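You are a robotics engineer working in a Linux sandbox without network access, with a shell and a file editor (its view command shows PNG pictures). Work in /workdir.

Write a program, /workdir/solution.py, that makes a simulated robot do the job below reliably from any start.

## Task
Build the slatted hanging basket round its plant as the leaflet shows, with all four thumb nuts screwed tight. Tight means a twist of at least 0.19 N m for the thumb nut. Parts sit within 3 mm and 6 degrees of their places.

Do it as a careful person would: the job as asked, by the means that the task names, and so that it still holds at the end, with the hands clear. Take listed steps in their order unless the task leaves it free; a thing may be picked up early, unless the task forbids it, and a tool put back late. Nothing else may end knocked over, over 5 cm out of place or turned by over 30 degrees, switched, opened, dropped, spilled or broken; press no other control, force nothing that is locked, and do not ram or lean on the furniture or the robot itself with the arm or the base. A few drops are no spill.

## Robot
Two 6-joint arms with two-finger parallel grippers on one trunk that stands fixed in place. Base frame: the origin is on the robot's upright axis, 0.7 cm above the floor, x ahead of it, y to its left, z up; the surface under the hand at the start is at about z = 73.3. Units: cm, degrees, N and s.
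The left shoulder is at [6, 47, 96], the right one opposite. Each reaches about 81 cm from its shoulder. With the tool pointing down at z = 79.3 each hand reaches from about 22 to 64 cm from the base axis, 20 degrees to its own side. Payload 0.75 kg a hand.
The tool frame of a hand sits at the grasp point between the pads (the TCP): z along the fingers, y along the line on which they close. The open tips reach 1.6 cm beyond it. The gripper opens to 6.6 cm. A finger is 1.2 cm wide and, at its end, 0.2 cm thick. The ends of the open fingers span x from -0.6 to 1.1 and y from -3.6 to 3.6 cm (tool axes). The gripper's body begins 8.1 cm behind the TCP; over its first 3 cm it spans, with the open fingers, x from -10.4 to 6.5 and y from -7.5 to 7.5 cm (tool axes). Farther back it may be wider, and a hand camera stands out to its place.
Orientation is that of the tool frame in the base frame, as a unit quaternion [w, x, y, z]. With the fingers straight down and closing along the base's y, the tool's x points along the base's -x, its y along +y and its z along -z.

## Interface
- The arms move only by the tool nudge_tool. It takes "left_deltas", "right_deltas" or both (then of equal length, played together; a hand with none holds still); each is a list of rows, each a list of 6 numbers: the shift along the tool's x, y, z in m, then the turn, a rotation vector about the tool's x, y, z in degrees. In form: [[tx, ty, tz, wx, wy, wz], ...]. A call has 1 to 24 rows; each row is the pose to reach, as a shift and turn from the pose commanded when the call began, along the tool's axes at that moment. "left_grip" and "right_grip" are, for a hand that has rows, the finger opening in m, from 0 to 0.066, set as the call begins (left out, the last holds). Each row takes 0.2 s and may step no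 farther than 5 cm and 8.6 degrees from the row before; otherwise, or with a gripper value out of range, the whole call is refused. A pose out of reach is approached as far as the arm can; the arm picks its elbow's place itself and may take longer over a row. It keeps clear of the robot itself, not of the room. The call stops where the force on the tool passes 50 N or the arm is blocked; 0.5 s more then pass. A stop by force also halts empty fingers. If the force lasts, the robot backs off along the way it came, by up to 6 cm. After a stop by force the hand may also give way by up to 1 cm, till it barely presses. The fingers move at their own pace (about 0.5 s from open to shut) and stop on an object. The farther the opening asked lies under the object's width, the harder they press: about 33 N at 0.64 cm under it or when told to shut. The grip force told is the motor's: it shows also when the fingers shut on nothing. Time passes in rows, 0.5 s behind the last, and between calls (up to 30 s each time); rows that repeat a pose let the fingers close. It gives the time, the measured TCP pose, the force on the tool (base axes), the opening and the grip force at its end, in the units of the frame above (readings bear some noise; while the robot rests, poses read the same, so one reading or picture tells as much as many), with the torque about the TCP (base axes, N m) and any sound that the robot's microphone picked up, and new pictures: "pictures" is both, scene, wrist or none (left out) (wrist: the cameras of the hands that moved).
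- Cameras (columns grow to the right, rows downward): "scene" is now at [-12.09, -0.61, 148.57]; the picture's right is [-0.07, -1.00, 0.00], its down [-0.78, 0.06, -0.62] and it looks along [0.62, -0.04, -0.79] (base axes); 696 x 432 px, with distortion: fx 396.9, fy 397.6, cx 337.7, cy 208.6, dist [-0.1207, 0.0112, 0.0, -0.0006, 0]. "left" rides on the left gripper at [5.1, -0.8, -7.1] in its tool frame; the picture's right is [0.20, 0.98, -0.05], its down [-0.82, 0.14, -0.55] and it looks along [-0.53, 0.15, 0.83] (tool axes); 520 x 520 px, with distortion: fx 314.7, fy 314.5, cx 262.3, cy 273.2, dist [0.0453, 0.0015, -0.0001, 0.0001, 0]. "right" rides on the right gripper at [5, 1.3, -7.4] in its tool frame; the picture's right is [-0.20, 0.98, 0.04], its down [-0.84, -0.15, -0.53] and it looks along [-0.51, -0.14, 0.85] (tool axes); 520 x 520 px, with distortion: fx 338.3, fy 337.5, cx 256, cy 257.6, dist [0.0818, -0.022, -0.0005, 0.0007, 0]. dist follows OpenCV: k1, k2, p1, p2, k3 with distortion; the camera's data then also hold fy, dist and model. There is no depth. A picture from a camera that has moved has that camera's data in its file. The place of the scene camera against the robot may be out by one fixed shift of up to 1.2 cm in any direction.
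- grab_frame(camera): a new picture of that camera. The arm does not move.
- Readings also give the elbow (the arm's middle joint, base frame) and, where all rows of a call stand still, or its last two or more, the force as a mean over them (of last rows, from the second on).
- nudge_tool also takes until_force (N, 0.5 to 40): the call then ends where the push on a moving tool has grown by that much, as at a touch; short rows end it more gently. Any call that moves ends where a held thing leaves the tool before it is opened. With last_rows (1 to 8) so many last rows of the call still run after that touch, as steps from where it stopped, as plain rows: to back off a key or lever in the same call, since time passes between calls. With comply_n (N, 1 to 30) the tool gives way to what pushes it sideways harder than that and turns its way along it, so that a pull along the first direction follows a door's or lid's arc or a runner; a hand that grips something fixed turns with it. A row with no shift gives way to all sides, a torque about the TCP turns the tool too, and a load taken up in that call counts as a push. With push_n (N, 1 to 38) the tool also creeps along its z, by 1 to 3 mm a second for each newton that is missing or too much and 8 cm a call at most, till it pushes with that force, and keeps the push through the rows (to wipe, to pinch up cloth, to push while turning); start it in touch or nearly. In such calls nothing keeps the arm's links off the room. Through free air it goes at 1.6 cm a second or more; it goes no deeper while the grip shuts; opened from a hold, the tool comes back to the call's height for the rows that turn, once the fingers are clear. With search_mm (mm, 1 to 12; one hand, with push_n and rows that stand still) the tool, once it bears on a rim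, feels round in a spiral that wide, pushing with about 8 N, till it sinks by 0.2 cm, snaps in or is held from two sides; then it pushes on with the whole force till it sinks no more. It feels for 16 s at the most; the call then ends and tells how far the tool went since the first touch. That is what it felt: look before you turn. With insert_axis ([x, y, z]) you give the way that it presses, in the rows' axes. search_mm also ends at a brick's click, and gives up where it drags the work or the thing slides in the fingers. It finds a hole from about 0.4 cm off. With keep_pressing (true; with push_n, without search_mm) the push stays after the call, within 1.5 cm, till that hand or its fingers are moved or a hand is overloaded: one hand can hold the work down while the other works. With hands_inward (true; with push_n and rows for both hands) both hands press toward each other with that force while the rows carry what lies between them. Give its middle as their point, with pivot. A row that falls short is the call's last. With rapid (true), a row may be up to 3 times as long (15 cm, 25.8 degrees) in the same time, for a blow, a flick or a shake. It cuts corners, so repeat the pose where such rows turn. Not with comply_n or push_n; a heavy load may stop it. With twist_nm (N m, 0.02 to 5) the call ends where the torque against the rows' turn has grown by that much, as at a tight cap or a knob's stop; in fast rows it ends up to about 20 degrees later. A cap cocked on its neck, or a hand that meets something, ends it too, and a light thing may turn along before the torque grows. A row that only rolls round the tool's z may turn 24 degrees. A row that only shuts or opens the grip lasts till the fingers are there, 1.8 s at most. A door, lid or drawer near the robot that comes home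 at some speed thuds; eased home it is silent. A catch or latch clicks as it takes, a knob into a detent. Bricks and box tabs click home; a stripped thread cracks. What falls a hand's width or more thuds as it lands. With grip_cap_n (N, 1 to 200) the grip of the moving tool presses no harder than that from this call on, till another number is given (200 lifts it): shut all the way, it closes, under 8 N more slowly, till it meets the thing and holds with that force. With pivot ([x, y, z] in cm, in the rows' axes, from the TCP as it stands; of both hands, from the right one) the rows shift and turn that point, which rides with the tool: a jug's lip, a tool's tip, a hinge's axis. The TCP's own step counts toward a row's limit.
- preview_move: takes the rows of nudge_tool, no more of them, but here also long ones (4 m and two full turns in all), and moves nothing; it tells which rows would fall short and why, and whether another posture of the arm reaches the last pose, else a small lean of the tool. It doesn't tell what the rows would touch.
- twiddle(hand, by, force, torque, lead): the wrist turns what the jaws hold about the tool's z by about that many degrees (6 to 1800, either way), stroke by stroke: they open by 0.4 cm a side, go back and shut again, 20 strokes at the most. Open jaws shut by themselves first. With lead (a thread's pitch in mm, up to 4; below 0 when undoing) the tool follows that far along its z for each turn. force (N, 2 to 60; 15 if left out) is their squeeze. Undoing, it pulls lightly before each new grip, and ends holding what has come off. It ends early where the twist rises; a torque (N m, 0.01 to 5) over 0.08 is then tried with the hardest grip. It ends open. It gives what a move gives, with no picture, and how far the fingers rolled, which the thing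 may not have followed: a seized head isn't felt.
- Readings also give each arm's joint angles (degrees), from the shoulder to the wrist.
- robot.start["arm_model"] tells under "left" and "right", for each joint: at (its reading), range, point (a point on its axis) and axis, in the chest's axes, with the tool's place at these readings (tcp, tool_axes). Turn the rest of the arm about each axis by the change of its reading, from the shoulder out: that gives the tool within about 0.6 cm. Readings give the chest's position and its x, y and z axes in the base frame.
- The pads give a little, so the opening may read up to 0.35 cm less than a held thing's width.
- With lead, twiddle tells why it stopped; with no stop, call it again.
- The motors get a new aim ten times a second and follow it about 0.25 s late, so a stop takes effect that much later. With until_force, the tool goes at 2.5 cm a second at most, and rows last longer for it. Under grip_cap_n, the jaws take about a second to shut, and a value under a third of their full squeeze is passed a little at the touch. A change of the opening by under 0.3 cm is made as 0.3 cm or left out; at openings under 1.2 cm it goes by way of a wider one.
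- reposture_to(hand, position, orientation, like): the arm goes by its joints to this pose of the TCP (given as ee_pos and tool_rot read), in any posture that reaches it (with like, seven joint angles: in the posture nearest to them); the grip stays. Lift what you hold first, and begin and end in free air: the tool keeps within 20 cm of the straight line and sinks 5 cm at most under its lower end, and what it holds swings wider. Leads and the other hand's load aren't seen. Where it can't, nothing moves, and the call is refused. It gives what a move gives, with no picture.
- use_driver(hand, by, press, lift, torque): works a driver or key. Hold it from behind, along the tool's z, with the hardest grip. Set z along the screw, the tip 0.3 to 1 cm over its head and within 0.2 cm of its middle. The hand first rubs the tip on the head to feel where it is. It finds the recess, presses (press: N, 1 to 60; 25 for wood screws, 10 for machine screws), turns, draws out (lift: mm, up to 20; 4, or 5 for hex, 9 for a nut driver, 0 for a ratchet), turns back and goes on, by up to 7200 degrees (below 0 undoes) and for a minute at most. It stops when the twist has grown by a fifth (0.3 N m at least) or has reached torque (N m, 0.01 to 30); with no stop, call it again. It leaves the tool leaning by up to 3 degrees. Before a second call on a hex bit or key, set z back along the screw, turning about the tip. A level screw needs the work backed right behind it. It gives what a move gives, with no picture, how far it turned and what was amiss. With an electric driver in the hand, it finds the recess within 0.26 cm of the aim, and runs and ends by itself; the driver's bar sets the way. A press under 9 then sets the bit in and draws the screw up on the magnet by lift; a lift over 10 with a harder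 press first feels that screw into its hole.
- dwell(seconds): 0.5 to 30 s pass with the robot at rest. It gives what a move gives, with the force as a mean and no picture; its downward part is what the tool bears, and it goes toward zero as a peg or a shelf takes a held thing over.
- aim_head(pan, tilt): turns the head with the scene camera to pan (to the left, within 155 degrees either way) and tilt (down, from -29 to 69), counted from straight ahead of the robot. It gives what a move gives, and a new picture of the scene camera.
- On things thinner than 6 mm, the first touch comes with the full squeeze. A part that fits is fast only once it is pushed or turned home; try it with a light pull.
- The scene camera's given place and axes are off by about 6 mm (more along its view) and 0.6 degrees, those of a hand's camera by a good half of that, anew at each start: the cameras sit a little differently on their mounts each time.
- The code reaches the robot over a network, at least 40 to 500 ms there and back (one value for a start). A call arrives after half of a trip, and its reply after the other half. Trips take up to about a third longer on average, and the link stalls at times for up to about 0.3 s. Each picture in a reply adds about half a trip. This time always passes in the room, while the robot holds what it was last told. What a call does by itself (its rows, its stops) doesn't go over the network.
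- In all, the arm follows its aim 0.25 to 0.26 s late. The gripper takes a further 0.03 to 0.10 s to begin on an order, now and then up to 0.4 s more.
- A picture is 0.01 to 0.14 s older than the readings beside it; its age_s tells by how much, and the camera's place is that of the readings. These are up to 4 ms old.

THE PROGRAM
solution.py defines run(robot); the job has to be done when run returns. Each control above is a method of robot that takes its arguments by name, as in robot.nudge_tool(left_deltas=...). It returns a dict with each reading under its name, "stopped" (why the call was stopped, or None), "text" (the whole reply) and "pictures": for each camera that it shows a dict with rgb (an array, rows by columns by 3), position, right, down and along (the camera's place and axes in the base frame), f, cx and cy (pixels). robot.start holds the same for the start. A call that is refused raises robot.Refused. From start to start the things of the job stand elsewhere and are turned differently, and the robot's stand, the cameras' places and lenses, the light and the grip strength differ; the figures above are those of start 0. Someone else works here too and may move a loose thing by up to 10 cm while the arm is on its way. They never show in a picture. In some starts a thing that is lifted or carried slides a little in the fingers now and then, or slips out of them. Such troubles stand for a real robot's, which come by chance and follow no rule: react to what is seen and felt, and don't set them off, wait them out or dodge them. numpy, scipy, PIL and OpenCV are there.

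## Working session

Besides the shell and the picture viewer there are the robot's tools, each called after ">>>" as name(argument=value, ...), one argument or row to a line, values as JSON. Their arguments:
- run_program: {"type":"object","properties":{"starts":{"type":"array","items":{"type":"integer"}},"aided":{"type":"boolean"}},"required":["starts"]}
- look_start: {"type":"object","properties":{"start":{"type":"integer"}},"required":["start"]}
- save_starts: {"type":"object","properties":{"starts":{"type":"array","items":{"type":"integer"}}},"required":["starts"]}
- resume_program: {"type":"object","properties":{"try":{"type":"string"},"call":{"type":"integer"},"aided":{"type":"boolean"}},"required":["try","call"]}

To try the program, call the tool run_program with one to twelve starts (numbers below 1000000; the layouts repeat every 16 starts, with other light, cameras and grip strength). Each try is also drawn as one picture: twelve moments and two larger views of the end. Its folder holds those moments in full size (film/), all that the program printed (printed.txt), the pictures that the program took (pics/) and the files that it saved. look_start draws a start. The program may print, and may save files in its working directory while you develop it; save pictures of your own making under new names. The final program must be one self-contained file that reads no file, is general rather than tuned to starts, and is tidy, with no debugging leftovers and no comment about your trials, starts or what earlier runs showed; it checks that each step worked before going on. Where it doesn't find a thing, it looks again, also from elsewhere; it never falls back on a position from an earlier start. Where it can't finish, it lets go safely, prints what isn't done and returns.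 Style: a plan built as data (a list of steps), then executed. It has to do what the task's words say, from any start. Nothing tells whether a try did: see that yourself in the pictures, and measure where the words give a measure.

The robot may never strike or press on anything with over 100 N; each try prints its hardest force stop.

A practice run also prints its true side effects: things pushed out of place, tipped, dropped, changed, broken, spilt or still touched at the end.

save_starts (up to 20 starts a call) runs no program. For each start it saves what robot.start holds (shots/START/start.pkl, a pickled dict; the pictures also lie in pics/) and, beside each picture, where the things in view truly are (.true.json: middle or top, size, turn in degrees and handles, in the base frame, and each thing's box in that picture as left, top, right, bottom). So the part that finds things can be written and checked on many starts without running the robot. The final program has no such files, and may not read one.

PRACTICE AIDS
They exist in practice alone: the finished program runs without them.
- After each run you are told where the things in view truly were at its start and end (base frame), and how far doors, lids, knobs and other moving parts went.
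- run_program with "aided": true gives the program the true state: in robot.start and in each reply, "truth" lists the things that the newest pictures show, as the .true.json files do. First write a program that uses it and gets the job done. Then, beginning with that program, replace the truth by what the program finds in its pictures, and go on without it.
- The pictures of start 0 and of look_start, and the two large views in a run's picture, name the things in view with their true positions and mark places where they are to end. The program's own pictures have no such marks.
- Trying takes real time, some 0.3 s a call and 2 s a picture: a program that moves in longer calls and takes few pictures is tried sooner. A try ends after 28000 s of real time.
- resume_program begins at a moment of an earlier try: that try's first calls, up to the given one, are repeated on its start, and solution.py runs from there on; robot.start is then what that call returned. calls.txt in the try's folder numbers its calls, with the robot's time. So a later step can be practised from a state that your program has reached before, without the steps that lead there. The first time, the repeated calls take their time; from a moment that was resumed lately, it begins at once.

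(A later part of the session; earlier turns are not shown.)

>>> run_program(
  starts=[85,112,113,116,117,120,121,122,124,125,127,131],
)

```text
start 85: the program ran to its end; ended at 2161 s after 1243 calls; force stops 0; side effects: none; picture: runs/034_start85/film.png
truly, at the start (base frame, cm): slatted basket floor middle [40.8, -22.9, 80.3], turned -87.0 degrees; potted calibrachoa middle [28.2, -18.9, 81.7], turned -79.0 degrees; brown slat middle [36.3, -51.3, 74.1], turned -173.0 degrees; brown slat middle [56.5, -21.2, 74.1], turned -101.0 degrees; brown slat middle [35.0, 5.7, 74.1], turned 4.0 degrees; brown slat middle [32.4, -38.4, 74.1], turned 25.0 degrees; white slat middle [33.5, 1.2, 74.1], turned 175.0 degrees; white slat middle [29.3, -70.5, 74.1], turned -171.0 degrees; white slat middle [47.6, 22.6, 74.1], turned 174.0 degrees; white slat middle [38.3, -60.3, 74.1], turned 16.0 degrees; brown slat middle [36.1, 11.8, 74.1], turned -7.0 degrees; brown slat middle [34.2, -45.3, 74.1], turned -166.0 degrees; brown slat middle [43.6, 15.3, 74.1], turned 164.0 degrees; brown slat middle [33.9, -5.5, 74.1], turned 180.0 degrees; hanger strap middle [52.7, 2.7, 75.7], turned 93.0 degrees; hanger strap middle [55.3, -45.1, 75.7], turned -56.0 degrees
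truly, at the end (base frame, cm): slatted basket floor middle [39.8, -24.5, 80.3], turned -98.0 degrees; potted calibrachoa middle [39.9, -24.5, 84.4], turned -59.0 degrees; brown slat middle [45.6, -25.3, 83.1], turned -98.0 degrees; brown slat middle [34.0, -23.7, 83.1], turned -98.0 degrees; brown slat middle [34.0, -23.7, 76.9], turned -98.0 degrees; brown slat middle [39.0, -30.4, 78.4], turned 172.0 degrees; white slat middle [39.0, -30.3, 81.6], turned 172.0 degrees; white slat middle [45.7, -25.3, 80.0], turned -98.0 degrees; white slat middle [40.6, -18.6, 81.6], turned -8.0 degrees; white slat middle [34.0, -23.6, 80.0], turned 82.0 degrees; brown slat middle [39.0, -30.3, 84.7], turned 172.0 degrees; brown slat middle [40.7, -18.6, 78.4], turned -8.0 degrees; brown slat middle [40.7, -18.7, 84.7], turned -8.0 degrees; brown slat middle [45.7, -25.3, 76.9], turned -98.0 degrees; hanger strap middle [40.8, -18.6, 87.8], turned -8.0 degrees; hanger strap middle [38.9, -30.4, 87.8], turned 172.0 degrees
Setback: a nut doesn't look as expected.
Setback: a nut isn't on its rod.
The basket is built round its plant, with all four nuts tight.

start 112: the program ran to its end; ended at 1719 s after 682 calls; force stops 0; side effects: none; picture: runs/034_start112/film.png
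truly, at the start (base frame, cm): slatted basket floor middle [42.7, 5.8, 79.8], turned -89.0 degrees; potted calibrachoa middle [29.6, 10.7, 81.4], turned 156.0 degrees; brown slat middle [33.4, 22.3, 74.0], turned -9.0 degrees; brown slat middle [52.5, -12.6, 74.0], turned -104.0 degrees; brown slat middle [32.0, -23.8, 74.0], turned 33.0 degrees; brown slat middle [26.8, -16.8, 74.0], turned -172.0 degrees; white slat middle [32.2, 36.7, 74.0], turned -3.0 degrees; white slat middle [35.6, -11.2, 74.0], turned 175.0 degrees; white slat middle [50.5, 33.4, 74.0], turned -13.0 degrees; white slat middle [36.9, 54.1, 74.0], turned 103.0 degrees; brown slat middle [48.1, 50.6, 74.0], turned -21.0 degrees; brown slat middle [31.4, 27.5, 74.0], turned -6.0 degrees; brown slat middle [27.2, -43.5, 74.0], turned -176.0 degrees; brown slat middle [46.0, -33.4, 74.0], turned 17.0 degrees; hanger strap middle [47.3, 24.2, 75.5], turned -95.0 degrees; hanger strap middle [58.9, 3.7, 75.5], turned 32.0 degrees
truly, at the end (base frame, cm): slatted basket floor middle [34.5, 12.3, 79.8], turned -90.0 degrees; potted calibrachoa middle [34.5, 12.2, 83.8], turned -174.0 degrees; brown slat middle [29.0, 12.2, 76.6], turned 90.0 degrees; brown slat middle [29.0, 12.2, 82.6], turned -90.0 degrees; brown slat middle [40.0, 12.3, 82.6], turned 90.0 degrees; brown slat middle [34.5, 17.8, 78.1], turned -180.0 degrees; white slat middle [34.5, 6.7, 81.1], turned -180.0 degrees; white slat middle [34.5, 17.9, 81.1], turned -180.0 degrees; white slat middle [29.0, 12.2, 79.6], turned -90.0 degrees; white slat middle [40.1, 12.3, 79.6], turned -90.0 degrees; brown slat middle [40.1, 12.3, 76.6], turned 90.0 degrees; brown slat middle [34.5, 6.7, 78.1], turned -180.0 degrees; brown slat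 middle [27.2, -43.5, 74.0], turned -176.0 degrees; brown slat middle [34.6, 6.7, 84.0], turned 0.0 degrees; hanger strap middle [47.3, 24.2, 75.5], turned -95.0 degrees; hanger strap middle [58.9, 3.7, 75.5], turned 32.0 degrees
Setback: the left arm was stopped: stopped in row 3 (left hand): the force on the tool changed by as much as w
Setback: a white slat doesn't look as expected.
Setback: the left arm was stopped: stopped in row 4 (left hand): the force on the tool changed by as much as w
Setback: a brown slat is missing.
Setback: a brown slat is missing.
Setback: a brown slat is missing.
Setback: a brown slat is missing.
Setback: a brown slat is missing.
Could not thread a brown slat of layer 6 on the rods: a brown slat is missing.

start 113: the program ran to its end; ended at 1919 s after 1076 calls; force stops 0; side effects: none; picture: runs/034_start113/film.png
truly, at the start (base frame, cm): slatted basket floor middle [44.0, -17.3, 81.4], turned -96.0 degrees; potted calibrachoa middle [43.4, -4.2, 83.0], turned 127.0 degrees; brown slat middle [53.7, 10.1, 74.7], turned -63.0 degrees; brown slat middle [33.6, -29.4, 74.7], turned 10.0 degrees; brown slat middle [32.9, 8.8, 74.7], turned 12.0 degrees; brown slat middle [35.5, 3.7, 74.7], turned -160.0 degrees; white slat middle [37.9, -40.2, 74.7], turned -169.0 degrees; white slat middle [34.6, -36.0, 74.7], turned 5.0 degrees; white slat middle [31.7, 14.2, 74.7], turned 6.0 degrees; white slat middle [40.9, -48.1, 74.7], turned -16.0 degrees; brown slat middle [43.5, 31.4, 74.7], turned 39.0 degrees; brown slat middle [36.6, -54.4, 74.7], turned -10.0 degrees; brown slat middle [31.3, 31.1, 74.7], turned 94.0 degrees; brown slat middle [41.7, -67.9, 74.7], turned -168.0 degrees; hanger strap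 middle [60.4, -19.3, 76.4], turned -91.0 degrees; hanger strap middle [56.4, -37.4, 76.4], turned -57.0 degrees
truly, at the end (base frame, cm): slatted basket floor middle [38.2, -19.3, 81.4], turned -85.0 degrees; potted calibrachoa middle [38.2, -19.2, 86.0], turned -109.0 degrees; brown slat middle [44.5, -18.7, 84.6], turned 95.0 degrees; brown slat middle [38.9, -25.8, 79.4], turned 5.0 degrees; brown slat middle [31.6, -19.9, 84.4], turned 95.0 degrees; brown slat middle [44.7, -18.8, 77.7], turned 95.0 degrees; white slat middle [44.6, -18.6, 81.2], turned 95.0 degrees; white slat middle [37.5, -12.9, 82.8], turned 5.0 degrees; white slat middle [38.8, -25.8, 82.8], turned 5.0 degrees; white slat middle [31.8, -19.9, 81.0], turned 95.0 degrees; brown slat middle [38.7, -25.8, 86.2], turned -175.0 degrees; brown slat middle [37.6, -12.8, 79.3], turned 5.0 degrees; brown slat middle [37.5, -12.8, 86.2], turned 5.0 degrees; brown slat middle [31.8, -19.9, 77.5], turned 95.0 degrees; hanger strap middle [38.6, -25.9, 89.7], turned 5.0 degrees; hanger strap middle [37.4, -12.9, 89.7], turned -174.0 degrees
The basket is built round its plant, with all four nuts tight.

start 116: the program ran to its end; ended at 1629 s after 975 calls; force stops 0; side effects: none; picture: runs/034_start116/film.png
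truly, at the start (base frame, cm): slatted basket floor middle [39.6, -37.1, 81.6], turned -105.0 degrees; potted calibrachoa middle [24.3, -37.4, 83.2], turned 70.0 degrees; brown slat middle [44.0, -54.4, 75.1], turned -172.0 degrees; brown slat middle [33.3, -21.3, 75.1], turned -23.0 degrees; brown slat middle [52.5, -27.1, 75.1], turned 172.0 degrees; brown slat middle [23.7, -58.0, 75.1], turned -111.0 degrees; white slat middle [35.9, -16.4, 75.1], turned 169.0 degrees; white slat middle [34.7, -48.7, 75.1], turned -13.0 degrees; white slat middle [44.0, -5.9, 75.1], turned -16.0 degrees; white slat middle [50.3, -63.8, 75.1], turned -5.0 degrees; brown slat middle [42.6, -13.7, 75.1], turned -14.0 degrees; brown slat middle [48.2, -74.0, 75.1], turned 33.0 degrees; brown slat middle [54.2, 6.5, 75.1], turned 28.0 degrees; brown slat middle [27.0, -82.4, 75.1], turned -42.0 degrees; hanger strap middle [68.3, -14.9, 76.7], turned -110.0 degrees; hanger strap middle [57.4, -52.7, 76.7], turned -75.0 degrees
truly, at the end (base frame, cm): slatted basket floor middle [41.8, -38.1, 81.6], turned -117.0 degrees; potted calibrachoa middle [41.9, -38.0, 86.1], turned 11.0 degrees; brown slat middle [47.4, -41.0, 84.7], turned 63.0 degrees; brown slat middle [39.0, -43.7, 79.7], turned 153.0 degrees; brown slat middle [44.7, -32.5, 86.4], turned -27.0 degrees; brown slat middle [38.9, -43.7, 86.4], turned 153.0 degrees; white slat middle [47.5, -41.0, 81.3], turned -117.0 degrees; white slat middle [39.0, -43.7, 83.0], turned -27.0 degrees; white slat middle [36.3, -35.2, 81.3], turned 62.0 degrees; white slat middle [44.7, -32.5, 83.0], turned -27.0 degrees; brown slat middle [36.3, -35.2, 84.7], turned -117.0 degrees; brown slat middle [36.3, -35.2, 78.0], turned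 -118.0 degrees; brown slat middle [47.5, -41.0, 78.0], turned -118.0 degrees; brown slat middle [44.8, -32.5, 79.7], turned 153.0 degrees; hanger strap middle [38.8, -43.8, 89.7], turned -27.0 degrees; hanger strap middle [44.7, -32.5, 89.7], turned -27.0 degrees
The basket is built round its plant, with all four nuts tight.

start 117: the program ran to its end; ended at 2487 s after 1242 calls; force stops 0; side effects: none; picture: runs/034_start117/film.png
truly, at the start (base frame, cm): slatted basket floor middle [40.8, -22.9, 80.3], turned -87.0 degrees; potted calibrachoa middle [28.2, -18.9, 81.7], turned -79.0 degrees; brown slat middle [36.3, -51.3, 74.1], turned -173.0 degrees; brown slat middle [56.5, -21.2, 74.1], turned -101.0 degrees; brown slat middle [35.0, 5.7, 74.1], turned 4.0 degrees; brown slat middle [32.4, -38.4, 74.1], turned 25.0 degrees; white slat middle [33.5, 1.2, 74.1], turned 175.0 degrees; white slat middle [29.3, -70.5, 74.1], turned -171.0 degrees; white slat middle [47.6, 22.6, 74.1], turned 174.0 degrees; white slat middle [38.3, -60.3, 74.1], turned 16.0 degrees; brown slat middle [36.1, 11.8, 74.1], turned -7.0 degrees; brown slat middle [34.2, -45.3, 74.1], turned -166.0 degrees; brown slat middle [43.6, 15.3, 74.1], turned 164.0 degrees; brown slat middle [33.9, -5.5, 74.1], turned 180.0 degrees; hanger strap middle [52.7, 2.7, 75.7], turned 93.0 degrees; hanger strap middle [55.3, -45.1, 75.7], turned -56.0 degrees
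truly, at the end (base frame, cm): slatted basket floor middle [40.3, -25.1, 80.3], turned -104.0 degrees; potted calibrachoa middle [40.3, -25.0, 84.4], turned -64.0 degrees; brown slat middle [41.7, -19.4, 78.4], turned -14.0 degrees; brown slat middle [34.5, -23.6, 83.1], turned -104.0 degrees; brown slat middle [34.6, -23.6, 76.9], turned -104.0 degrees; brown slat middle [38.9, -30.8, 78.4], turned 166.0 degrees; white slat middle [38.8, -30.8, 81.6], turned 166.0 degrees; white slat middle [46.0, -26.5, 80.0], turned -104.0 degrees; white slat middle [41.7, -19.4, 81.6], turned -14.0 degrees; white slat middle [34.6, -23.7, 80.0], turned 76.0 degrees; brown slat middle [38.8, -30.8, 84.7], turned 166.0 degrees; brown slat middle [46.0, -26.5, 83.1], turned 76.0 degrees; brown slat middle [41.7, -19.4, 84.7], turned -15.0 degrees; brown slat middle [45.9, -26.5, 76.9], turned -104.0 degrees; hanger strap middle [41.7, -19.4, 87.8], turned 166.0 degrees; hanger strap middle [38.9, -30.8, 87.8], turned 166.0 degrees
Setback: a brown slat doesn't look as expected.
Setback: the right arm was stopped: stopped in row 4 (right hand): the held thing left the tool; the commanded
The basket is built round its plant, with all four nuts tight.

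start 120: the program ran to its end; ended at 1791 s after 890 calls; force stops 0; side effects: none; picture: runs/034_start120/film.png
truly, at the start (base frame, cm): slatted basket floor middle [47.5, -15.9, 81.1], turned -74.0 degrees; potted calibrachoa middle [34.7, -11.3, 82.5], turned -159.0 degrees; brown slat middle [39.6, -3.3, 75.2], turned 15.0 degrees; brown slat middle [40.8, -32.8, 75.2], turned 1.0 degrees; brown slat middle [34.3, 11.7, 75.2], turned 16.0 degrees; brown slat middle [43.5, -58.2, 75.2], turned -89.0 degrees; white slat middle [58.3, -43.3, 75.2], turned 13.0 degrees; white slat middle [33.7, 29.4, 75.2], turned -117.0 degrees; white slat middle [36.3, 2.3, 75.2], turned 4.0 degrees; white slat middle [57.4, -55.1, 75.2], turned 94.0 degrees; brown slat middle [35.9, 16.6, 75.2], turned 18.0 degrees; brown slat middle [37.6, -55.3, 75.2], turned -86.0 degrees; brown slat middle [39.0, -40.0, 75.2], turned 172.0 degrees; brown slat middle [39.7, 22.5, 75.2], turned 23.0 degrees; hanger strap middle [51.4, 15.6, 76.7], turned -27.0 degrees; hanger strap middle [64.4, -11.0, 76.7], turned 88.0 degrees
truly, at the end (base frame, cm): slatted basket floor middle [38.4, -6.3, 81.0], turned 155.0 degrees; potted calibrachoa middle [38.4, -6.4, 85.0], turned 176.0 degrees; brown slat middle [33.3, -4.0, 79.3], turned -115.0 degrees; brown slat middle [36.1, -11.4, 83.9], turned -25.0 degrees; brown slat middle [40.8, -1.2, 83.7], turned 155.0 degrees; brown slat middle [40.8, -1.3, 77.7], turned 155.0 degrees; white slat middle [33.4, -4.0, 82.3], turned -115.0 degrees; white slat middle [43.6, -8.7, 82.3], turned 65.0 degrees; white slat middle [40.8, -1.3, 80.7], turned 156.0 degrees; white slat middle [36.1, -11.5, 80.9], turned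 156.0 degrees; brown slat middle [33.4, -3.9, 85.3], turned 65.0 degrees; brown slat middle [36.1, -11.5, 77.9], turned 156.0 degrees; brown slat middle [43.6, -8.8, 79.3], turned 65.0 degrees; brown slat middle [43.6, -8.7, 85.3], turned -115.0 degrees; hanger strap middle [43.6, -8.7, 88.3], turned 65.0 degrees; hanger strap middle [33.5, -3.8, 88.3], turned -115.0 degrees
Setback: a white slat doesn't look as expected.
Setback: the right arm was stopped: stopped in row 1 (right hand): the held thing left the tool; the commanded
Setback: the right arm was stopped: stopped in row 2 (right hand): the held thing left the tool; the commanded
Setback: no hand can bring a nut to its seat.
Setback: no hand can bring a nut to its seat.
Setback: no hand can bring a nut to its seat.
Setback: no hand can bring a nut to its seat.
Setback: no hand can bring a nut to its seat.
Could not start nut 2 on its rod: no hand can bring a nut to its seat.

start 121: the program ran to its end; ended at 1853 s after 876 calls; force stops 0; side effects: none; picture: runs/034_start121/film.png
truly, at the start (base frame, cm): slatted basket floor middle [41.9, -12.9, 82.0], turned -81.0 degrees; potted calibrachoa middle [59.0, -20.4, 83.5], turned 81.0 degrees; brown slat middle [51.6, -52.0, 75.6], turned -3.0 degrees; brown slat middle [32.3, 20.0, 75.6], turned 164.0 degrees; brown slat middle [41.4, 13.2, 75.6], turned -11.0 degrees; brown slat middle [41.0, -30.7, 75.6], turned -15.0 degrees; white slat middle [34.9, 1.0, 75.6], turned 26.0 degrees; white slat middle [38.9, -37.1, 75.6], turned -21.0 degrees; white slat middle [55.2, -34.5, 75.6], turned -122.0 degrees; white slat middle [35.7, 6.7, 75.6], turned -166.0 degrees; brown slat middle [33.9, 35.0, 75.6], turned 170.0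 degrees; brown slat middle [34.5, -50.9, 75.6], turned 132.0 degrees; brown slat middle [58.3, 15.9, 75.6], turned 95.0 degrees; brown slat middle [42.4, -25.8, 75.6], turned -3.0 degrees; hanger strap middle [64.6, -6.6, 77.2], turned 105.0 degrees; hanger strap middle [71.5, -29.7, 77.2], turned 54.0 degrees
truly, at the end (base frame, cm): slatted basket floor middle [47.5, -18.6, 82.0], turned -19.0 degrees; potted calibrachoa middle [45.6, -17.9, 86.4], turned 24.0 degrees; brown slat middle [41.6, -16.6, 80.1], turned 71.0 degrees; brown slat middle [45.4, -24.5, 85.1], turned 161.0 degrees; brown slat middle [49.6, -12.9, 85.0], turned -19.0 degrees; brown slat middle [53.3, -20.7, 80.1], turned 71.0 degrees; white slat middle [53.4, -20.7, 83.4], turned 71.0 degrees; white slat middle [49.6, -12.8, 81.7], turned -20.0 degrees; white slat middle [45.5, -24.5, 81.8], turned -19.0 degrees; white slat middle [41.6, -16.6, 83.4], turned -109.0 degrees; brown slat middle [41.6, -16.6, 86.7], turned 71.0 degrees; brown slat middle [49.6, -12.8, 78.4], turned 160.0 degrees; brown slat middle [53.3, -20.6, 86.7], turned 71.0 degrees; brown slat middle [45.5, -24.6, 78.4], turned 161.0 degrees; hanger strap middle [41.6, -16.5, 90.0], turned -109.0 degrees; hanger strap middle [53.3, -20.6, 90.0], turned -109.0 degrees
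Setback: a brown slat doesn't look as expected.
Setback: the right arm was stopped: stopped in row 2 (right hand): the held thing left the tool; the commanded
Setback: the right arm was stopped: stopped in row 1 (right hand): the held thing left the tool; the commanded
Setback: the basket isn't where it was.
Setback: the basket isn't where it was.
Setback: a nut has come off its rod.
Could not screw nut 1 tight: a nut has come off its rod.

start 122: the program ran to its end; ended at 2060 s after 1186 calls; force stops 0; side effects: none; picture: runs/034_start122/film.png
truly, at the start (base frame, cm): slatted basket floor middle [35.3, -4.9, 81.7], turned 1.0 degrees; potted calibrachoa middle [62.6, -0.9, 83.1], turned -106.0 degrees; brown slat middle [43.7, 14.7, 75.5], turned -171.0 degrees; brown slat middle [37.6, -20.5, 75.5], turned -11.0 degrees; brown slat middle [35.0, -30.3, 75.5], turned -107.0 degrees; brown slat middle [51.4, -21.1, 75.6], turned 109.0 degrees; white slat middle [37.5, 26.5, 75.5], turned -176.0 degrees; white slat middle [40.5, -52.2, 75.5], turned -5.0 degrees; white slat middle [45.0, 10.0, 75.5], turned 14.0 degrees; white slat middle [51.9, -1.0, 75.7], turned 67.0 degrees; brown slat middle [36.8, 21.6, 75.5], turned 8.0 degrees; brown slat middle [50.4, -42.4, 75.5], turned -90.0 degrees; brown slat middle [37.8, 36.9, 75.5], turned 180.0 degrees; brown slat middle [37.4, -45.3, 75.5], turned -11.0 degrees; hanger strap middle [55.5, 22.5, 77.0], turned 31.0 degrees; hanger strap middle [60.4, -23.4, 77.0], turned -43.0 degrees
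truly, at the end (base frame, cm): slatted basket floor middle [39.4, -30.6, 81.5], turned -35.0 degrees; potted calibrachoa middle [39.4, -30.5, 85.7], turned -51.0 degrees; brown slat middle [36.0, -35.4, 84.4], turned 145.0 degrees; brown slat middle [34.6, -27.1, 79.6], turned 55.0 degrees; brown slat middle [35.9, -35.4, 78.0], turned 145.0 degrees; brown slat middle [44.3, -33.9, 79.6], turned 55.0 degrees; white slat middle [34.6, -27.2, 82.8], turned 55.0 degrees; white slat middle [35.9, -35.4, 81.2], turned -35.0 degrees; white slat middle [44.3, -34.0, 82.8], turned -125.0 degrees; white slat middle [42.9, -25.7, 81.2], turned 144.0 degrees; brown slat middle [44.3, -34.1, 86.0], turned 54.0 degrees; brown slat middle [42.8, -25.6, 78.0], turned 145.0 degrees; brown slat middle [34.6, -27.1, 86.0], turned 54.0 degrees; brown slat middle [42.9, -25.7, 84.4], turned -36.0 degrees; hanger strap middle [34.6, -27.1, 89.1], turned 54.0 degrees; hanger strap middle [44.3, -34.0, 89.1], turned -126.0 degrees
Setback: the right arm was stopped: stopped in row 13 (right hand): the held thing left the tool; the commande
The basket is built round its plant, with all four nuts tight.

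start 124: the program ran to its end; ended at 2018 s after 1203 calls; force stops 0; side effects: none; picture: runs/034_start124/film.png
truly, at the start (base frame, cm): slatted basket floor middle [43.3, -15.1, 80.3], turned -79.0 degrees; potted calibrachoa middle [30.4, 4.8, 81.7], turned 87.0 degrees; brown slat middle [35.9, -1.6, 74.2], turned 5.0 degrees; brown slat middle [31.8, 37.9, 74.2], turned -116.0 degrees; brown slat middle [37.7, -35.6, 74.2], turned 2.0 degrees; brown slat middle [40.8, -47.8, 74.2], turned -161.0 degrees; white slat middle [51.8, -53.3, 74.2], turned -90.0 degrees; white slat middle [53.7, -3.1, 74.2], turned -2.0 degrees; white slat middle [40.5, 13.3, 74.2], turned -176.0 degrees; white slat middle [47.5, -69.7, 74.2], turned -167.0 degrees; brown slat middle [35.1, 17.0, 74.2], turned 16.0 degrees; brown slat middle [59.5, -37.4, 74.2], turned 87.0 degrees; brown slat middle [55.9, 24.1, 74.2], turned -2.0 degrees; brown slat middle [41.9, -57.5, 74.2], turned 5.0 degrees; hanger strap middle [42.6, 4.4, 75.8], turned -30.0 degrees; hanger strap middle [63.7, -45.7, 75.8], turned 70.0 degrees
truly, at the end (base frame, cm): slatted basket floor middle [38.0, -17.1, 80.2], turned -81.0 degrees; potted calibrachoa middle [37.9, -17.2, 84.3], turned 118.0 degrees; brown slat middle [39.0, -22.8, 78.4], turned -171.0 degrees; brown slat middle [37.1, -11.3, 84.6], turned 9.0 degrees; brown slat middle [43.7, -16.2, 83.1], turned 99.0 degrees; brown slat middle [37.2, -11.3, 78.4], turned -170.0 degrees; white slat middle [43.8, -16.1, 80.0], turned -81.0 degrees; white slat middle [39.0, -22.8, 81.5], turned 9.0 degrees; white slat middle [37.1, -11.3, 81.5], turned 9.0 degrees; white slat middle [32.3, -18.0, 79.9], turned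 99.0 degrees; brown slat middle [32.3, -17.9, 82.9], turned -81.0 degrees; brown slat middle [32.3, -17.9, 76.8], turned 100.0 degrees; brown slat middle [38.9, -22.8, 84.6], turned 9.0 degrees; brown slat middle [43.9, -16.1, 77.0], turned 99.0 degrees; hanger strap middle [37.1, -11.3, 87.7], turned 9.0 degrees; hanger strap middle [38.8, -22.8, 87.7], turned -171.0 degrees
Setback: a brown slat doesn't look as expected.
The basket is built round its plant, with all four nuts tight.

start 125: the program ran to its end; ended at 2294 s after 1197 calls; force stops 0; side effects: none; picture: runs/034_start125/film.png
truly, at the start (base frame, cm): slatted basket floor middle [46.3, -17.8, 81.4], turned 110.0 degrees; potted calibrachoa middle [34.0, -21.6, 82.9], turned -20.0 degrees; brown slat middle [44.1, -3.3, 74.9], turned -175.0 degrees; brown slat middle [37.7, -30.6, 74.9], turned 2.0 degrees; brown slat middle [60.5, -37.7, 74.9], turned -154.0 degrees; brown slat middle [39.8, -38.7, 74.9], turned 5.0 degrees; white slat middle [36.2, 29.7, 74.9], turned -166.0 degrees; white slat middle [65.3, 15.2, 74.9], turned -81.0 degrees; white slat middle [54.0, 26.3, 74.9], turned -12.0 degrees; white slat middle [44.5, -33.8, 74.9], turned -177.0 degrees; brown slat middle [40.7, 10.8, 74.9], turned -157.0 degrees; brown slat middle [34.8, -57.8, 74.9], turned -91.0 degrees; brown slat middle [38.7, 3.9, 74.9], turned -164.0 degrees; brown slat middle [53.0, -61.6, 74.9], turned 108.0 degrees; hanger strap middle [60.3, 1.1, 76.6], turned -158.0 degrees; hanger strap middle [47.3, -47.5, 76.6], turned -9.0 degrees
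truly, at the end (base frame, cm): slatted basket floor middle [40.2, -19.1, 81.3], turned 107.0 degrees; potted calibrachoa middle [40.2, -19.1, 85.7], turned -73.0 degrees; brown slat middle [38.4, -13.1, 86.0], turned -163.0 degrees; brown slat middle [34.2, -20.9, 84.3], turned 107.0 degrees; brown slat middle [38.5, -13.2, 79.4], turned -163.0 degrees; brown slat middle [41.9, -25.1, 86.0], turned 17.0 degrees; white slat middle [34.3, -20.8, 81.0], turned 107.0 degrees; white slat middle [41.9, -25.0, 82.7], turned -164.0 degrees; white slat middle [38.4, -13.1, 82.7], turned 17.0 degrees; white slat middle [46.2, -17.3, 81.2], turned -73.0 degrees; brown slat middle [34.3, -20.9, 77.6], turned -73.0 degrees; brown slat middle [46.3, -17.2, 77.9], turned -73.0 degrees; brown slat middle [46.1, -17.4, 84.5], turned -73.0 degrees; brown slat middle [42.0, -25.1, 79.4], turned 17.0 degrees; hanger strap middle [38.4, -13.1, 89.3], turned 17.0 degrees; hanger strap middle [41.8, -25.1, 89.3], turned 16.0 degrees
Setback: the right arm was stopped: stopped in row 1 (right hand): the held thing left the tool; the commanded
The basket is built round its plant, with all four nuts tight.

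start 127: the program ran to its end; ended at 1721 s after 1009 calls; force stops 0; side effects: none; picture: runs/034_start127/film.png
truly, at the start (base frame, cm): slatted basket floor middle [46.3, -29.5, 81.3], turned -100.0 degrees; potted calibrachoa middle [34.2, -30.6, 82.6], turned -79.0 degrees; brown slat middle [43.9, -55.0, 75.4], turned 6.0 degrees; brown slat middle [37.7, -45.0, 75.4], turned 6.0 degrees; brown slat middle [44.6, 5.7, 75.4], turned 14.0 degrees; brown slat middle [38.9, -48.7, 75.4], turned 2.0 degrees; white slat middle [36.2, -69.3, 75.4], turned 82.0 degrees; white slat middle [39.7, -0.9, 75.4], turned -175.0 degrees; white slat middle [37.9, -5.4, 75.4], turned -178.0 degrees; white slat middle [50.3, -75.5, 75.4], turned 43.0 degrees; brown slat middle [46.6, -17.9, 75.4], turned 171.0 degrees; brown slat middle [38.4, -11.8, 75.4], turned 8.0 degrees; brown slat middle [50.0, 19.3, 75.4], turned -116.0 degrees; brown slat middle [65.7, -67.6, 75.4], turned 6.0 degrees; hanger strap middle [59.7, -7.2, 76.9], turned -80.0 degrees; hanger strap middle [55.8, -45.3, 76.9], turned 163.0 degrees
truly, at the end (base frame, cm): slatted basket floor middle [45.7, -29.8, 81.3], turned -100.0 degrees; potted calibrachoa middle [45.8, -29.7, 85.3], turned -148.0 degrees; brown slat middle [40.2, -28.9, 84.0], turned -100.0 degrees; brown slat middle [51.2, -30.8, 84.0], turned -100.0 degrees; brown slat middle [44.8, -35.3, 79.5], turned 170.0 degrees; brown slat middle [46.7, -24.2, 85.5], turned 170.0 degrees; white slat middle [40.3, -28.9, 81.0], turned -100.0 degrees; white slat middle [44.8, -35.4, 82.5], turned 171.0 degrees; white slat middle [46.7, -24.3, 82.5], turned 170.0 degrees; white slat middle [51.3, -30.8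, 81.0], turned -99.0 degrees; brown slat middle [51.3, -30.7, 78.0], turned -100.0 degrees; brown slat middle [40.2, -28.9, 78.0], turned 80.0 degrees; brown slat middle [44.7, -35.4, 85.5], turned -9.0 degrees; brown slat middle [46.7, -24.3, 79.5], turned -10.0 degrees; hanger strap middle [44.7, -35.4, 88.5], turned -10.0 degrees; hanger strap middle [46.7, -24.2, 88.5], turned -10.0 degrees
The basket is built round its plant, with all four nuts tight.

start 131: the program ran to its end; ended at 2150 s after 1202 calls; force stops 0; side effects: none; picture: runs/034_start131/film.png
truly, at the start (base frame, cm): slatted basket floor middle [45.7, -27.6, 80.4], turned -92.0 degrees; potted calibrachoa middle [62.1, -19.3, 81.8], turned -120.0 degrees; brown slat middle [55.0, -46.7, 74.4], turned -161.0 degrees; brown slat middle [56.0, -71.1, 74.4], turned 1.0 degrees; brown slat middle [45.3, -16.2, 74.4], turned -173.0 degrees; brown slat middle [36.8, -45.1, 74.4], turned -2.0 degrees; white slat middle [41.7, -4.6, 74.4], turned 176.0 degrees; white slat middle [46.7, -10.4, 74.4], turned 9.0 degrees; white slat middle [35.9, 15.0, 74.4], turned 31.0 degrees; white slat middle [36.5, -40.6, 74.4], turned 1.0 degrees; brown slat middle [60.9, 6.4, 74.4], turned -89.0 degrees; brown slat middle [36.4, -57.8, 74.4], turned -8.0 degrees; brown slat middle [50.0, 5.8, 74.4], turned 158.0 degrees; brown slat middle [33.5, -67.1, 74.4], turned -43.0 degrees; hanger strap middle [60.5, -8.9, 76.0], turned 53.0 degrees; hanger strap middle [54.1, -61.0, 76.0], turned -151.0 degrees
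truly, at the end (base frame, cm): slatted basket floor middle [43.1, -38.4, 80.3], turned -177.0 degrees; potted calibrachoa middle [43.1, -38.4, 84.4], turned 11.0 degrees; brown slat middle [43.5, -44.0, 76.9], turned -177.0 degrees; brown slat middle [42.8, -32.6, 77.1], turned 3.0 degrees; brown slat middle [43.4, -44.1, 83.0], turned -176.0 degrees; brown slat middle [48.9, -38.1, 78.6], turned -87.0 degrees; white slat middle [43.5, -44.1, 80.0], turned -176.0 degrees; white slat middle [42.8, -32.6, 80.2], turned -177.0 degrees; white slat middle [48.9, -38.0, 81.6], turned -87.0 degrees; white slat middle [37.4, -38.7, 81.6], turned 94.0 degrees; brown slat middle [37.4, -38.8, 84.7], turned -87.0 degrees; brown slat middle [37.4, -38.7, 78.6], turned -87.0 degrees; brown slat middle [48.8, -38.2, 84.7], turned -87.0 degrees; brown slat middle [42.8, -32.7, 83.2], turned 3.0 degrees; hanger strap middle [37.4, -38.8, 87.7], turned 93.0 degrees; hanger strap middle [48.9, -38.1, 87.7], turned -87.0 degrees
Setback: a white slat doesn't look as expected.
Setback: the right arm was stopped: stopped in row 1 (right hand): the held thing left the tool; the commanded
Setback: the right arm was stopped: stopped in row 2 (right hand): the held thing left the tool; the commanded
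The basket is built round its plant, with all four nuts tight.
```

```bash
cd /workdir && ls && ls runs | tail -30 && wc -l src/*.py && cat runs/034_start120/log.txt | tail -150
```

```text
__pycache__
ba.py
build.sh
cache
core.py
cv.py
dev.py
devlog.py
dry.py
ed.py
exp.py
final.py
fit1.py
fit2.py
geo.py
harness.py
kin.py
ks.py
lj.py
mont.py
nl.py
nl.sh
pics
rp.py
runs
shots
solution.py
src
src_023
src_030
start0
stub.sh
t1.py
t10.py
t11.py
t12.py
t13.py
t14.py
t15.py
t2.py
t20.py
t21.py
t22.py
t23.py
t24.py
t3.py
t4.py
t5.py
t6.py
t7.py
t8.py
t9.py
tmp
xb.py
xd.py
xn.py
xp.py
xr.py
028_start9
029_start74
030_start101
030_start102
030_start110
030_start80
030_start82
030_start83
030_start85
030_start86
030_start87
030_start91
030_start94
030_start99
031_start86
032_start99
033_start85
033_start86
034_start112
034_start113
034_start116
034_start117
034_start120
034_start121
034_start122
034_start124
034_start125
034_start127
034_start131
034_start85
    22 src/00_head.py
   166 src/10_geometry.py
   277 src/20_arm.py
    92 src/30_calib.py
   212 src/40_parts.py
   185 src/50_see.py
   277 src/60_bench.py
   206 src/70_choose.py
   158 src/80_hand.py
   285 src/85_build.py
   178 src/90_job.py
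  2058 total
[425] hold brown share 0.8 [-0.06  0.07 -0.05] [-0.18 -0.38 -0.52]
[428] hold brown share 0.86 [-0.02  0.03 -0.15] [-0.22 -0.9  -0.14]
[428] basket 0.81 [ 0.01 -0.07 -0.03] [-0.11 -0.15 -0.02]
[431] settled [ 0.02 -0.02 -0.08  0.01  0.04 -0.08]
[432] depth 0.3 [-0.01  0.06 -0.02 -0.    0.04  0.02] [ 0.2 -0.1  2.5]
[433] depth 0.9 [0.01 0.07 0.13 0.02 0.06 0.13] [-0.1 -0.1  3.6]
[433] hold brown share 0.84 [-0.02  0.02  0.05] [ 0.    0.92 -0.12]
[434] down 2.1 [-0.14 -0.03 -0.31] [-3.3 -2.9  0.1]
[438] basket 0.82 [ 0.   -0.    0.03] [ 0.   -0.21 -0.06]
[438] seat brown share 0.85 [-0.03  0.05  0.02] [ 0.07 -0.68 -0.03]
[438] === STEP 15 thread a brown slat of layer 6 on the rods t 930.5 real 757
[438] MOVE left brown 0 [39.67 22.66 74.63] to [32.4  -0.4  74.57] 105.0 1.0 -0.27
[442] look brown share 0.87 [-0.02  0.03 -0.02] [-0.15  0.02  0.02] z 74.61
[443] look brown share 0.84 [-0.02 -0.   -0.01] [-0.02  0.06 -0.04] z 74.6
[446] at grasp [ 0.1   0.04 -0.02] [-2.3 -0.1  1.6]
[447] gap 1.56 1.69
[451] lower 0.0 [ 0.16 -0.17  0.22] [0.  0.1 0.8]
[452] lower -0.25 [ 0.11 -0.1   0.06] [ 2.1 -1.8  7.1]
[455] TAKE brown [32.55 -0.51 74.57] 3.79 -0.27 drop 2.1
[459] look brown share 0.84 [-0.05  0.03 -0.01] [ 0.    0.   -0.24] z 74.56
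[460] look brown share 0.83 [-0.01 -0.   -0.07] [0.02 0.21 0.03] z 74.49
[463] at grasp [-0.09 -0.05 -0.02] [-0.1  0.7  2.1]
[464] gap 1.56 1.69
[465] hold brown share 0.86 [-0.03 -0.   -0.01] [-0.2  -0.02  0.44]
[469] hold brown share 0.91 [ 0.   -0.01  0.03] [-0.02  0.33  0.03]
[469] basket 0.73 [0.04 0.   0.01] [-0.06  0.17  0.05]
[479] settled [ 0.02  0.   -0.05  0.03 -0.02 -0.04]
[480] depth 0.3 [-0.01  0.02  0.11 -0.01  0.04  0.11] [0.6 0.3 3.6]
[481] depth 0.9 [ 0.03 -0.06 -0.11  0.02 -0.03 -0.1 ] [ 0.3 -0.1  1.6]
[481] hold brown share 0.9 [-0.01  0.    0.03] [ 0.09  0.43 -0.04]
[482] down 2.1 [-0.02 -0.04 -0.55] [ 6.7  6.9 -1. ]
[486] basket 0.77 [ 0.   -0.01  0.01] [-0.15  0.07 -0.23]
[486] seat brown share 0.88 [-0.01  0.03 -0.03] [ 0.05 -0.16  0.04]
[486] === STEP 16 thread a strap of layer 7 on the rods t 1030.3 real 828
[486] MOVE right strap 0 [ 64.45 -10.71  74.48] to [ 48.6  -36.4   74.57] 105.0 1.0 3.67
[488] look strap share 0.92 [ 0.19 -0.08 -0.12] [ 0.27 -0.33 -0.23] z 74.37
[489] look strap share 0.86 [ 0.02 -0.03 -0.04] [-0.14 -0.09  0.16] z 74.33
[491] at grasp [0.07 0.08 0.04] [-8.2 -4.9  2.3]
[492] gap 0.14 0.47
[497] lower 0.0 [ 0.05 -0.11  0.16] [-3.5 -0.9  1.5]
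[498] lower -0.25 [ 0.05 -0.12 -0.05] [-2.6 -0.6  1.3]
[499] lower -0.5 [ 0.05 -0.11 -0.3 ] [-2.8 -0.3  1. ]
[500] lower -0.75 [ 0.19 -0.08 -0.34] [-5.5 -0.6  6.7]
[503] TAKE strap [ 48.95 -36.53  74.57] 1.49 0.0 drop 0
[505] look strap share 0.89 [-0.25 -1.48  0.03] [-0.19  0.13 -0.16] z 74.6
[506] look strap share 0.83 [ 0.07 -0.04 -0.09] [0.03 0.01 0.02] z 74.51
[510] at grasp [0.01 0.01 0.05] [-4.6 -0.8  1.3]
[511] gap 0.17 0.47
[512] hold strap share 0.98 [-0.03 -0.04 -0.12] [-0.26 -0.27 -0.12]
[515] hold strap share 0.91 [-0.01  0.01 -0.01] [0.18 0.13 0.17]
[515] basket 0.79 [-0.02  0.02  0.01] [-0.19 -0.14 -0.07]
[526] settled [ 0.04  0.    0.09  0.05 -0.02 -0.03]
[527] depth 0.3 [-0.09 -0.08 -0.19 -0.09 -0.09 -0.2 ] [3.3 2.5 0.7]
[528] depth 0.9 [-0.08 -0.1  -0.02 -0.08 -0.1  -0.02] [-0.8  0.3  1.3]
[528] hold strap share 0.86 [ 0.02 -0.01  0.  ] [ 0.01  0.16 -0.12]
[529] down 0 [-0.06 -0.02 -0.01] [0.1 0.3 1.1]
[533] basket 0.78 [-0.02 -0.01 -0.02] [-0.05 -0.1   0.05]
[533] seat strap share 0.88 [-0.03  0.06 -0.02] [-0.43 -0.44 -0.2 ]
[533] === STEP 17 thread a strap of layer 7 on the rods t 1108.6 real 896
[533] MOVE left strap 0 [51.42 15.83 74.41] to [32.4  -0.4  74.57] 105.0 1.0 0.0
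[538] look strap share 0.91 [0.05 0.01 0.17] [-0.03 -0.02 -0.02] z 74.59
[539] look strap share 0.88 [ 0.01 -0.01  0.05] [ 0.11 -0.05  0.04] z 74.63
[542] at grasp [ 0.05  0.07 -0.01] [ 3.7 -2.1 -0.6]
[543] gap 0.2 0.47
[547] lower 0.0 [0.13 0.   0.  ] [1.  0.  2.7]
[548] lower -0.25 [ 0.13 -0.01 -0.  ] [0.2 0.  6.8]
[549] lower -0.5 [ 0.17 -0.06 -0.01] [-0.2  1.   8.4]
[552] TAKE strap [32.61 -0.53 74.57] 1.49 0.0 drop 0
[556] look strap share 0.91 [-0.05 -0.01 -0.02] [-0.17  0.12  0.13] z 74.55
[557] look strap share 0.89 [ 0.04 -0.02 -0.06] [-0.01  0.    0.12] z 74.5
[562] at grasp [0.09 0.07 0.2 ] [ 1.5  1.2 -1.9]
[563] gap 0.17 0.47
[564] hold strap share 0.96 [-0.01 -0.08 -0.09] [-0.83  0.06 -0.16]
[567] hold strap share 0.95 [0.   0.   0.07] [-0.17 -0.21 -0.12]
[567] basket 0.73 [ 0.02  0.01 -0.02] [-0.07 -0.16  0.07]
[578] settled [ 0.03 -0.06  0.1   0.02 -0.01  0.09]
[579] depth 0.3 [ 0.    0.02  0.04  0.02 -0.04  0.06] [1.1 0.  0.7]
[580] depth 0.9 [0.06 0.06 0.01 0.05 0.07 0.06] [-0.1  0.   1. ]
[580] hold strap share 0.87 [-0.    0.04  0.13] [ 0.42 -0.01  0.1 ]
[581] down 0 [0.02 0.07 0.04] [-0.1  0.1  0.9]
[585] basket 0.78 [-0.03  0.01  0.01] [-0.01  0.03 -0.06]
[585] seat strap share 0.86 [0.04 0.04 0.19] [-0.1  -1.53 -0.1 ]
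[585] === STEP 18 start nut 1 on its rod t 1206.2 real 964
[585] TAKE nut [ 44.49 -44.81  74.61] 1.13 0.0 drop 1.13
[587] look nut share 0.89 [-0.    0.02 -0.03] [0. 0. 0.] z 74.58
[588] look nut share 0.88 [-0.    0.02 -0.02] [0. 0. 0.] z 74.56
[592] at grasp [ 0.03 -0.01 -0.03] [-1.7  0.4 -0.9]
[593] gap 2.28 2.31
[594] hold nut share 0.97 [ 0.06 -0.04 -0.1 ] [-0.1  -0.25  0.  ]
[597] hold nut share 0.94 [ 0.01 -0.   -0.01] [-0.18 -0.08  0.  ]
[597] basket 0.72 [ 0.03  0.02 -0.02] [-0.24  0.09  0.04]
[604] pressed [-0.02  0.01 -0.77] [0.1 1.4 6.9] -160 160
[608] === STEP 19 screw nut 1 tight t 1249.8 real 1013
[609] basket 0.73 [ 0.06 -0.09 -0.05] [-0.06  0.17 -1.1 ]
[609] nut nut share 0.94 [ 0.04 -0.01  0.36] [0. 0. 0.]
[623] stroke [-0.    0.06  0.07  0.04  0.02  0.01 -0.   -0.01] [1.5 3.3 8.9] [-0.22  0.13 -0.38]
[625] basket 0.68 [-0.14 -0.79 -0.03] [-0.05 -0.14  2.25]
[625] nut nut share 0.86 [-0.01  0.01  0.22] [0. 0. 0.]
[637] stroke [ 0.02 -0.   -0.    0.01  0.03  0.04  0.02  0.02] [0.6 1.  9.8] [-0.21 -0.13 -0.31]
[639] basket 0.74 [ 0.01 -0.15 -0.02] [-0.06 -0.44 -0.37]
[639] nut nut share 0.81 [ 0.09 -0.03  0.13] [0. 0. 0.]
[652] stroke [-0.02  0.03 -0.   -0.01  0.01  0.02  0.03  0.03] [ 2.5  3.3 12. ] [-0.13 -0.01 -0.4 ]
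[654] basket 0.7 [ 0.08 -0.12 -0.  ] [-0.09 -0.15 -0.03]
[654] nut nut share 0.85 [0.1  0.01 0.08] [0. 0. 0.]
[667] stroke [ 0.04 -0.01  0.02 -0.    0.03  0.04  0.07] [ 3.   4.2 11. ] [-0.14 -0.18 -0.52]
[669] basket 0.64 [-0.07  0.    0.03] [-0.1  -0.2   0.19]
[669] nut nut share 0.83 [0.04 0.05 0.03] [0. 0. 0.]
[682] stroke [0.02 0.01 0.03 0.03 0.06 0.09 0.2 ] [ 2.7  3.7 10.7] [-0.41 -0.06 -0.53]
[684] basket 0.74 [-1.67  1.81 -0.09] [ -0.39  -0.51 -20.68]
[684] nut nut share 0.85 [ 0.06  0.05 -0.01] [0. 0. 0.]
[694] !!! SETBACK Setback('the right arm was stopped: stopped in row 1 (right hand): the held thing left the tool; the commanded pose is now the measured one')
[716] find basket 1 0.79 [-1.05 -0.1   0.  ] 3.34
[716] bench 74.57 0.94 pbbbbwbbbbwwwssnfnnn
[721] basket 0.73 [-0.02  0.   -0.02] [-0.09  0.05 -0.12]
[723] basket 0.73 [-0.02  0.01 -0.01] [-0.   -0.1  -0.06]
[727] basket 0.68 [-0.02  0.07  0.04] [-0.34 -0.09  0.28]
[727] nut nut share 0.89 [-0.07  0.05 -0.11] [0. 0. 0.]
[733] !!! SETBACK Setback('the right arm was stopped: stopped in row 2 (right hand): the held thing left the tool; the commanded pose is now the measured one')
[755] find basket 1 0.79 [-0.49  0.53 -0.08] 0.37
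[755] bench 74.57 0.94 pbbbbwbbbbwwwssnfnnn
[758] basket 0.77 [-0.45  0.48 -0.02] [0.02 0.07 0.23]
[761] basket 0.76 [-0.05  0.03  0.02] [-0.42 -0.03  0.05]
[761] nut nut share 0.88 [-0.06  0.05 -0.09] [0. 0. 0.]
[771] stroke [0.18] [ 0.9  1.7 15.5] [-0.82 -0.31 -1.32]
[773] basket 0.69 [-0.26  0.56  0.04] [-0.2   0.02 -7.  ]
[773] nut nut share 0.94 [ 0.03 -0.   -0.14] [0. 0. 0.]
[784] stroke [0.24 0.25 0.08] [3.8 4.6 8.6] [-0.46 -0.05 -0.59]
[786] basket 0.76 [-0.78  1.01  0.06] [ -0.31   0.1  -12.3 ]
[786] nut nut share 0.91 [ 0.02 -0.02 -0.16] [0. 0. 0.]
[800] stroke [0.18 0.31 0.12 0.22 0.22 0.2  0.2  0.23] [-1.2  1.3  9.2] [-0.45 -0.04 -0.17]
[802] basket 0.83 [-1.82  8.4  -0.02] [ -1.36  -0.18 -64.14]
[802] nut nut share 0.87 [-0.03  0.04 -0.08] [0. 0. 0.]
[811] stroke [0.05 0.34 0.3 ] [ 5.1  0.8 10.2] [-0.27  0.16 -0.26]
[813] basket 0.78 [-2.25  3.49  0.02] [ -0.62  -0.07 -30.35]
[813] nut nut share 0.91 [-0.    0.01 -0.07] [0. 0. 0.]
[815] TIGHT 0.32 -0.07
[815] === STEP 20 start nut 2 on its rod t 1585.3 real 1502
[815] !!! SETBACK Setback('no hand can bring a nut to its seat')
[834] find basket 1 0.81 [0.01 0.01 0.1 ] -0.24
[834] bench 74.57 0.94 pbbbbwbbbbwwwssnfnnn
[834] !!! SETBACK Setback('no hand can bring a nut to its seat')
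[852] find basket 1 0.0 [0. 0. 0.] 0.0
[852] bench 74.57 0.94 pbbbbwbbbbwwwssnfnnn
[852] !!! SETBACK Setback('no hand can bring a nut to its seat')
[870] find basket 1 0.0 [0. 0. 0.] 0.0
[870] bench 74.57 0.94 pbbbbwbbbbwwwssnfnnn
[870] !!! SETBACK Setback('no hand can bring a nut to its seat')
[888] find basket 1 0.8 [-0.01  0.02  0.09] -0.16
[888] bench 74.57 0.94 pbbbbwbbbbwwwssnfnnn
[888] !!! SETBACK Setback('no hand can bring a nut to its seat')
```

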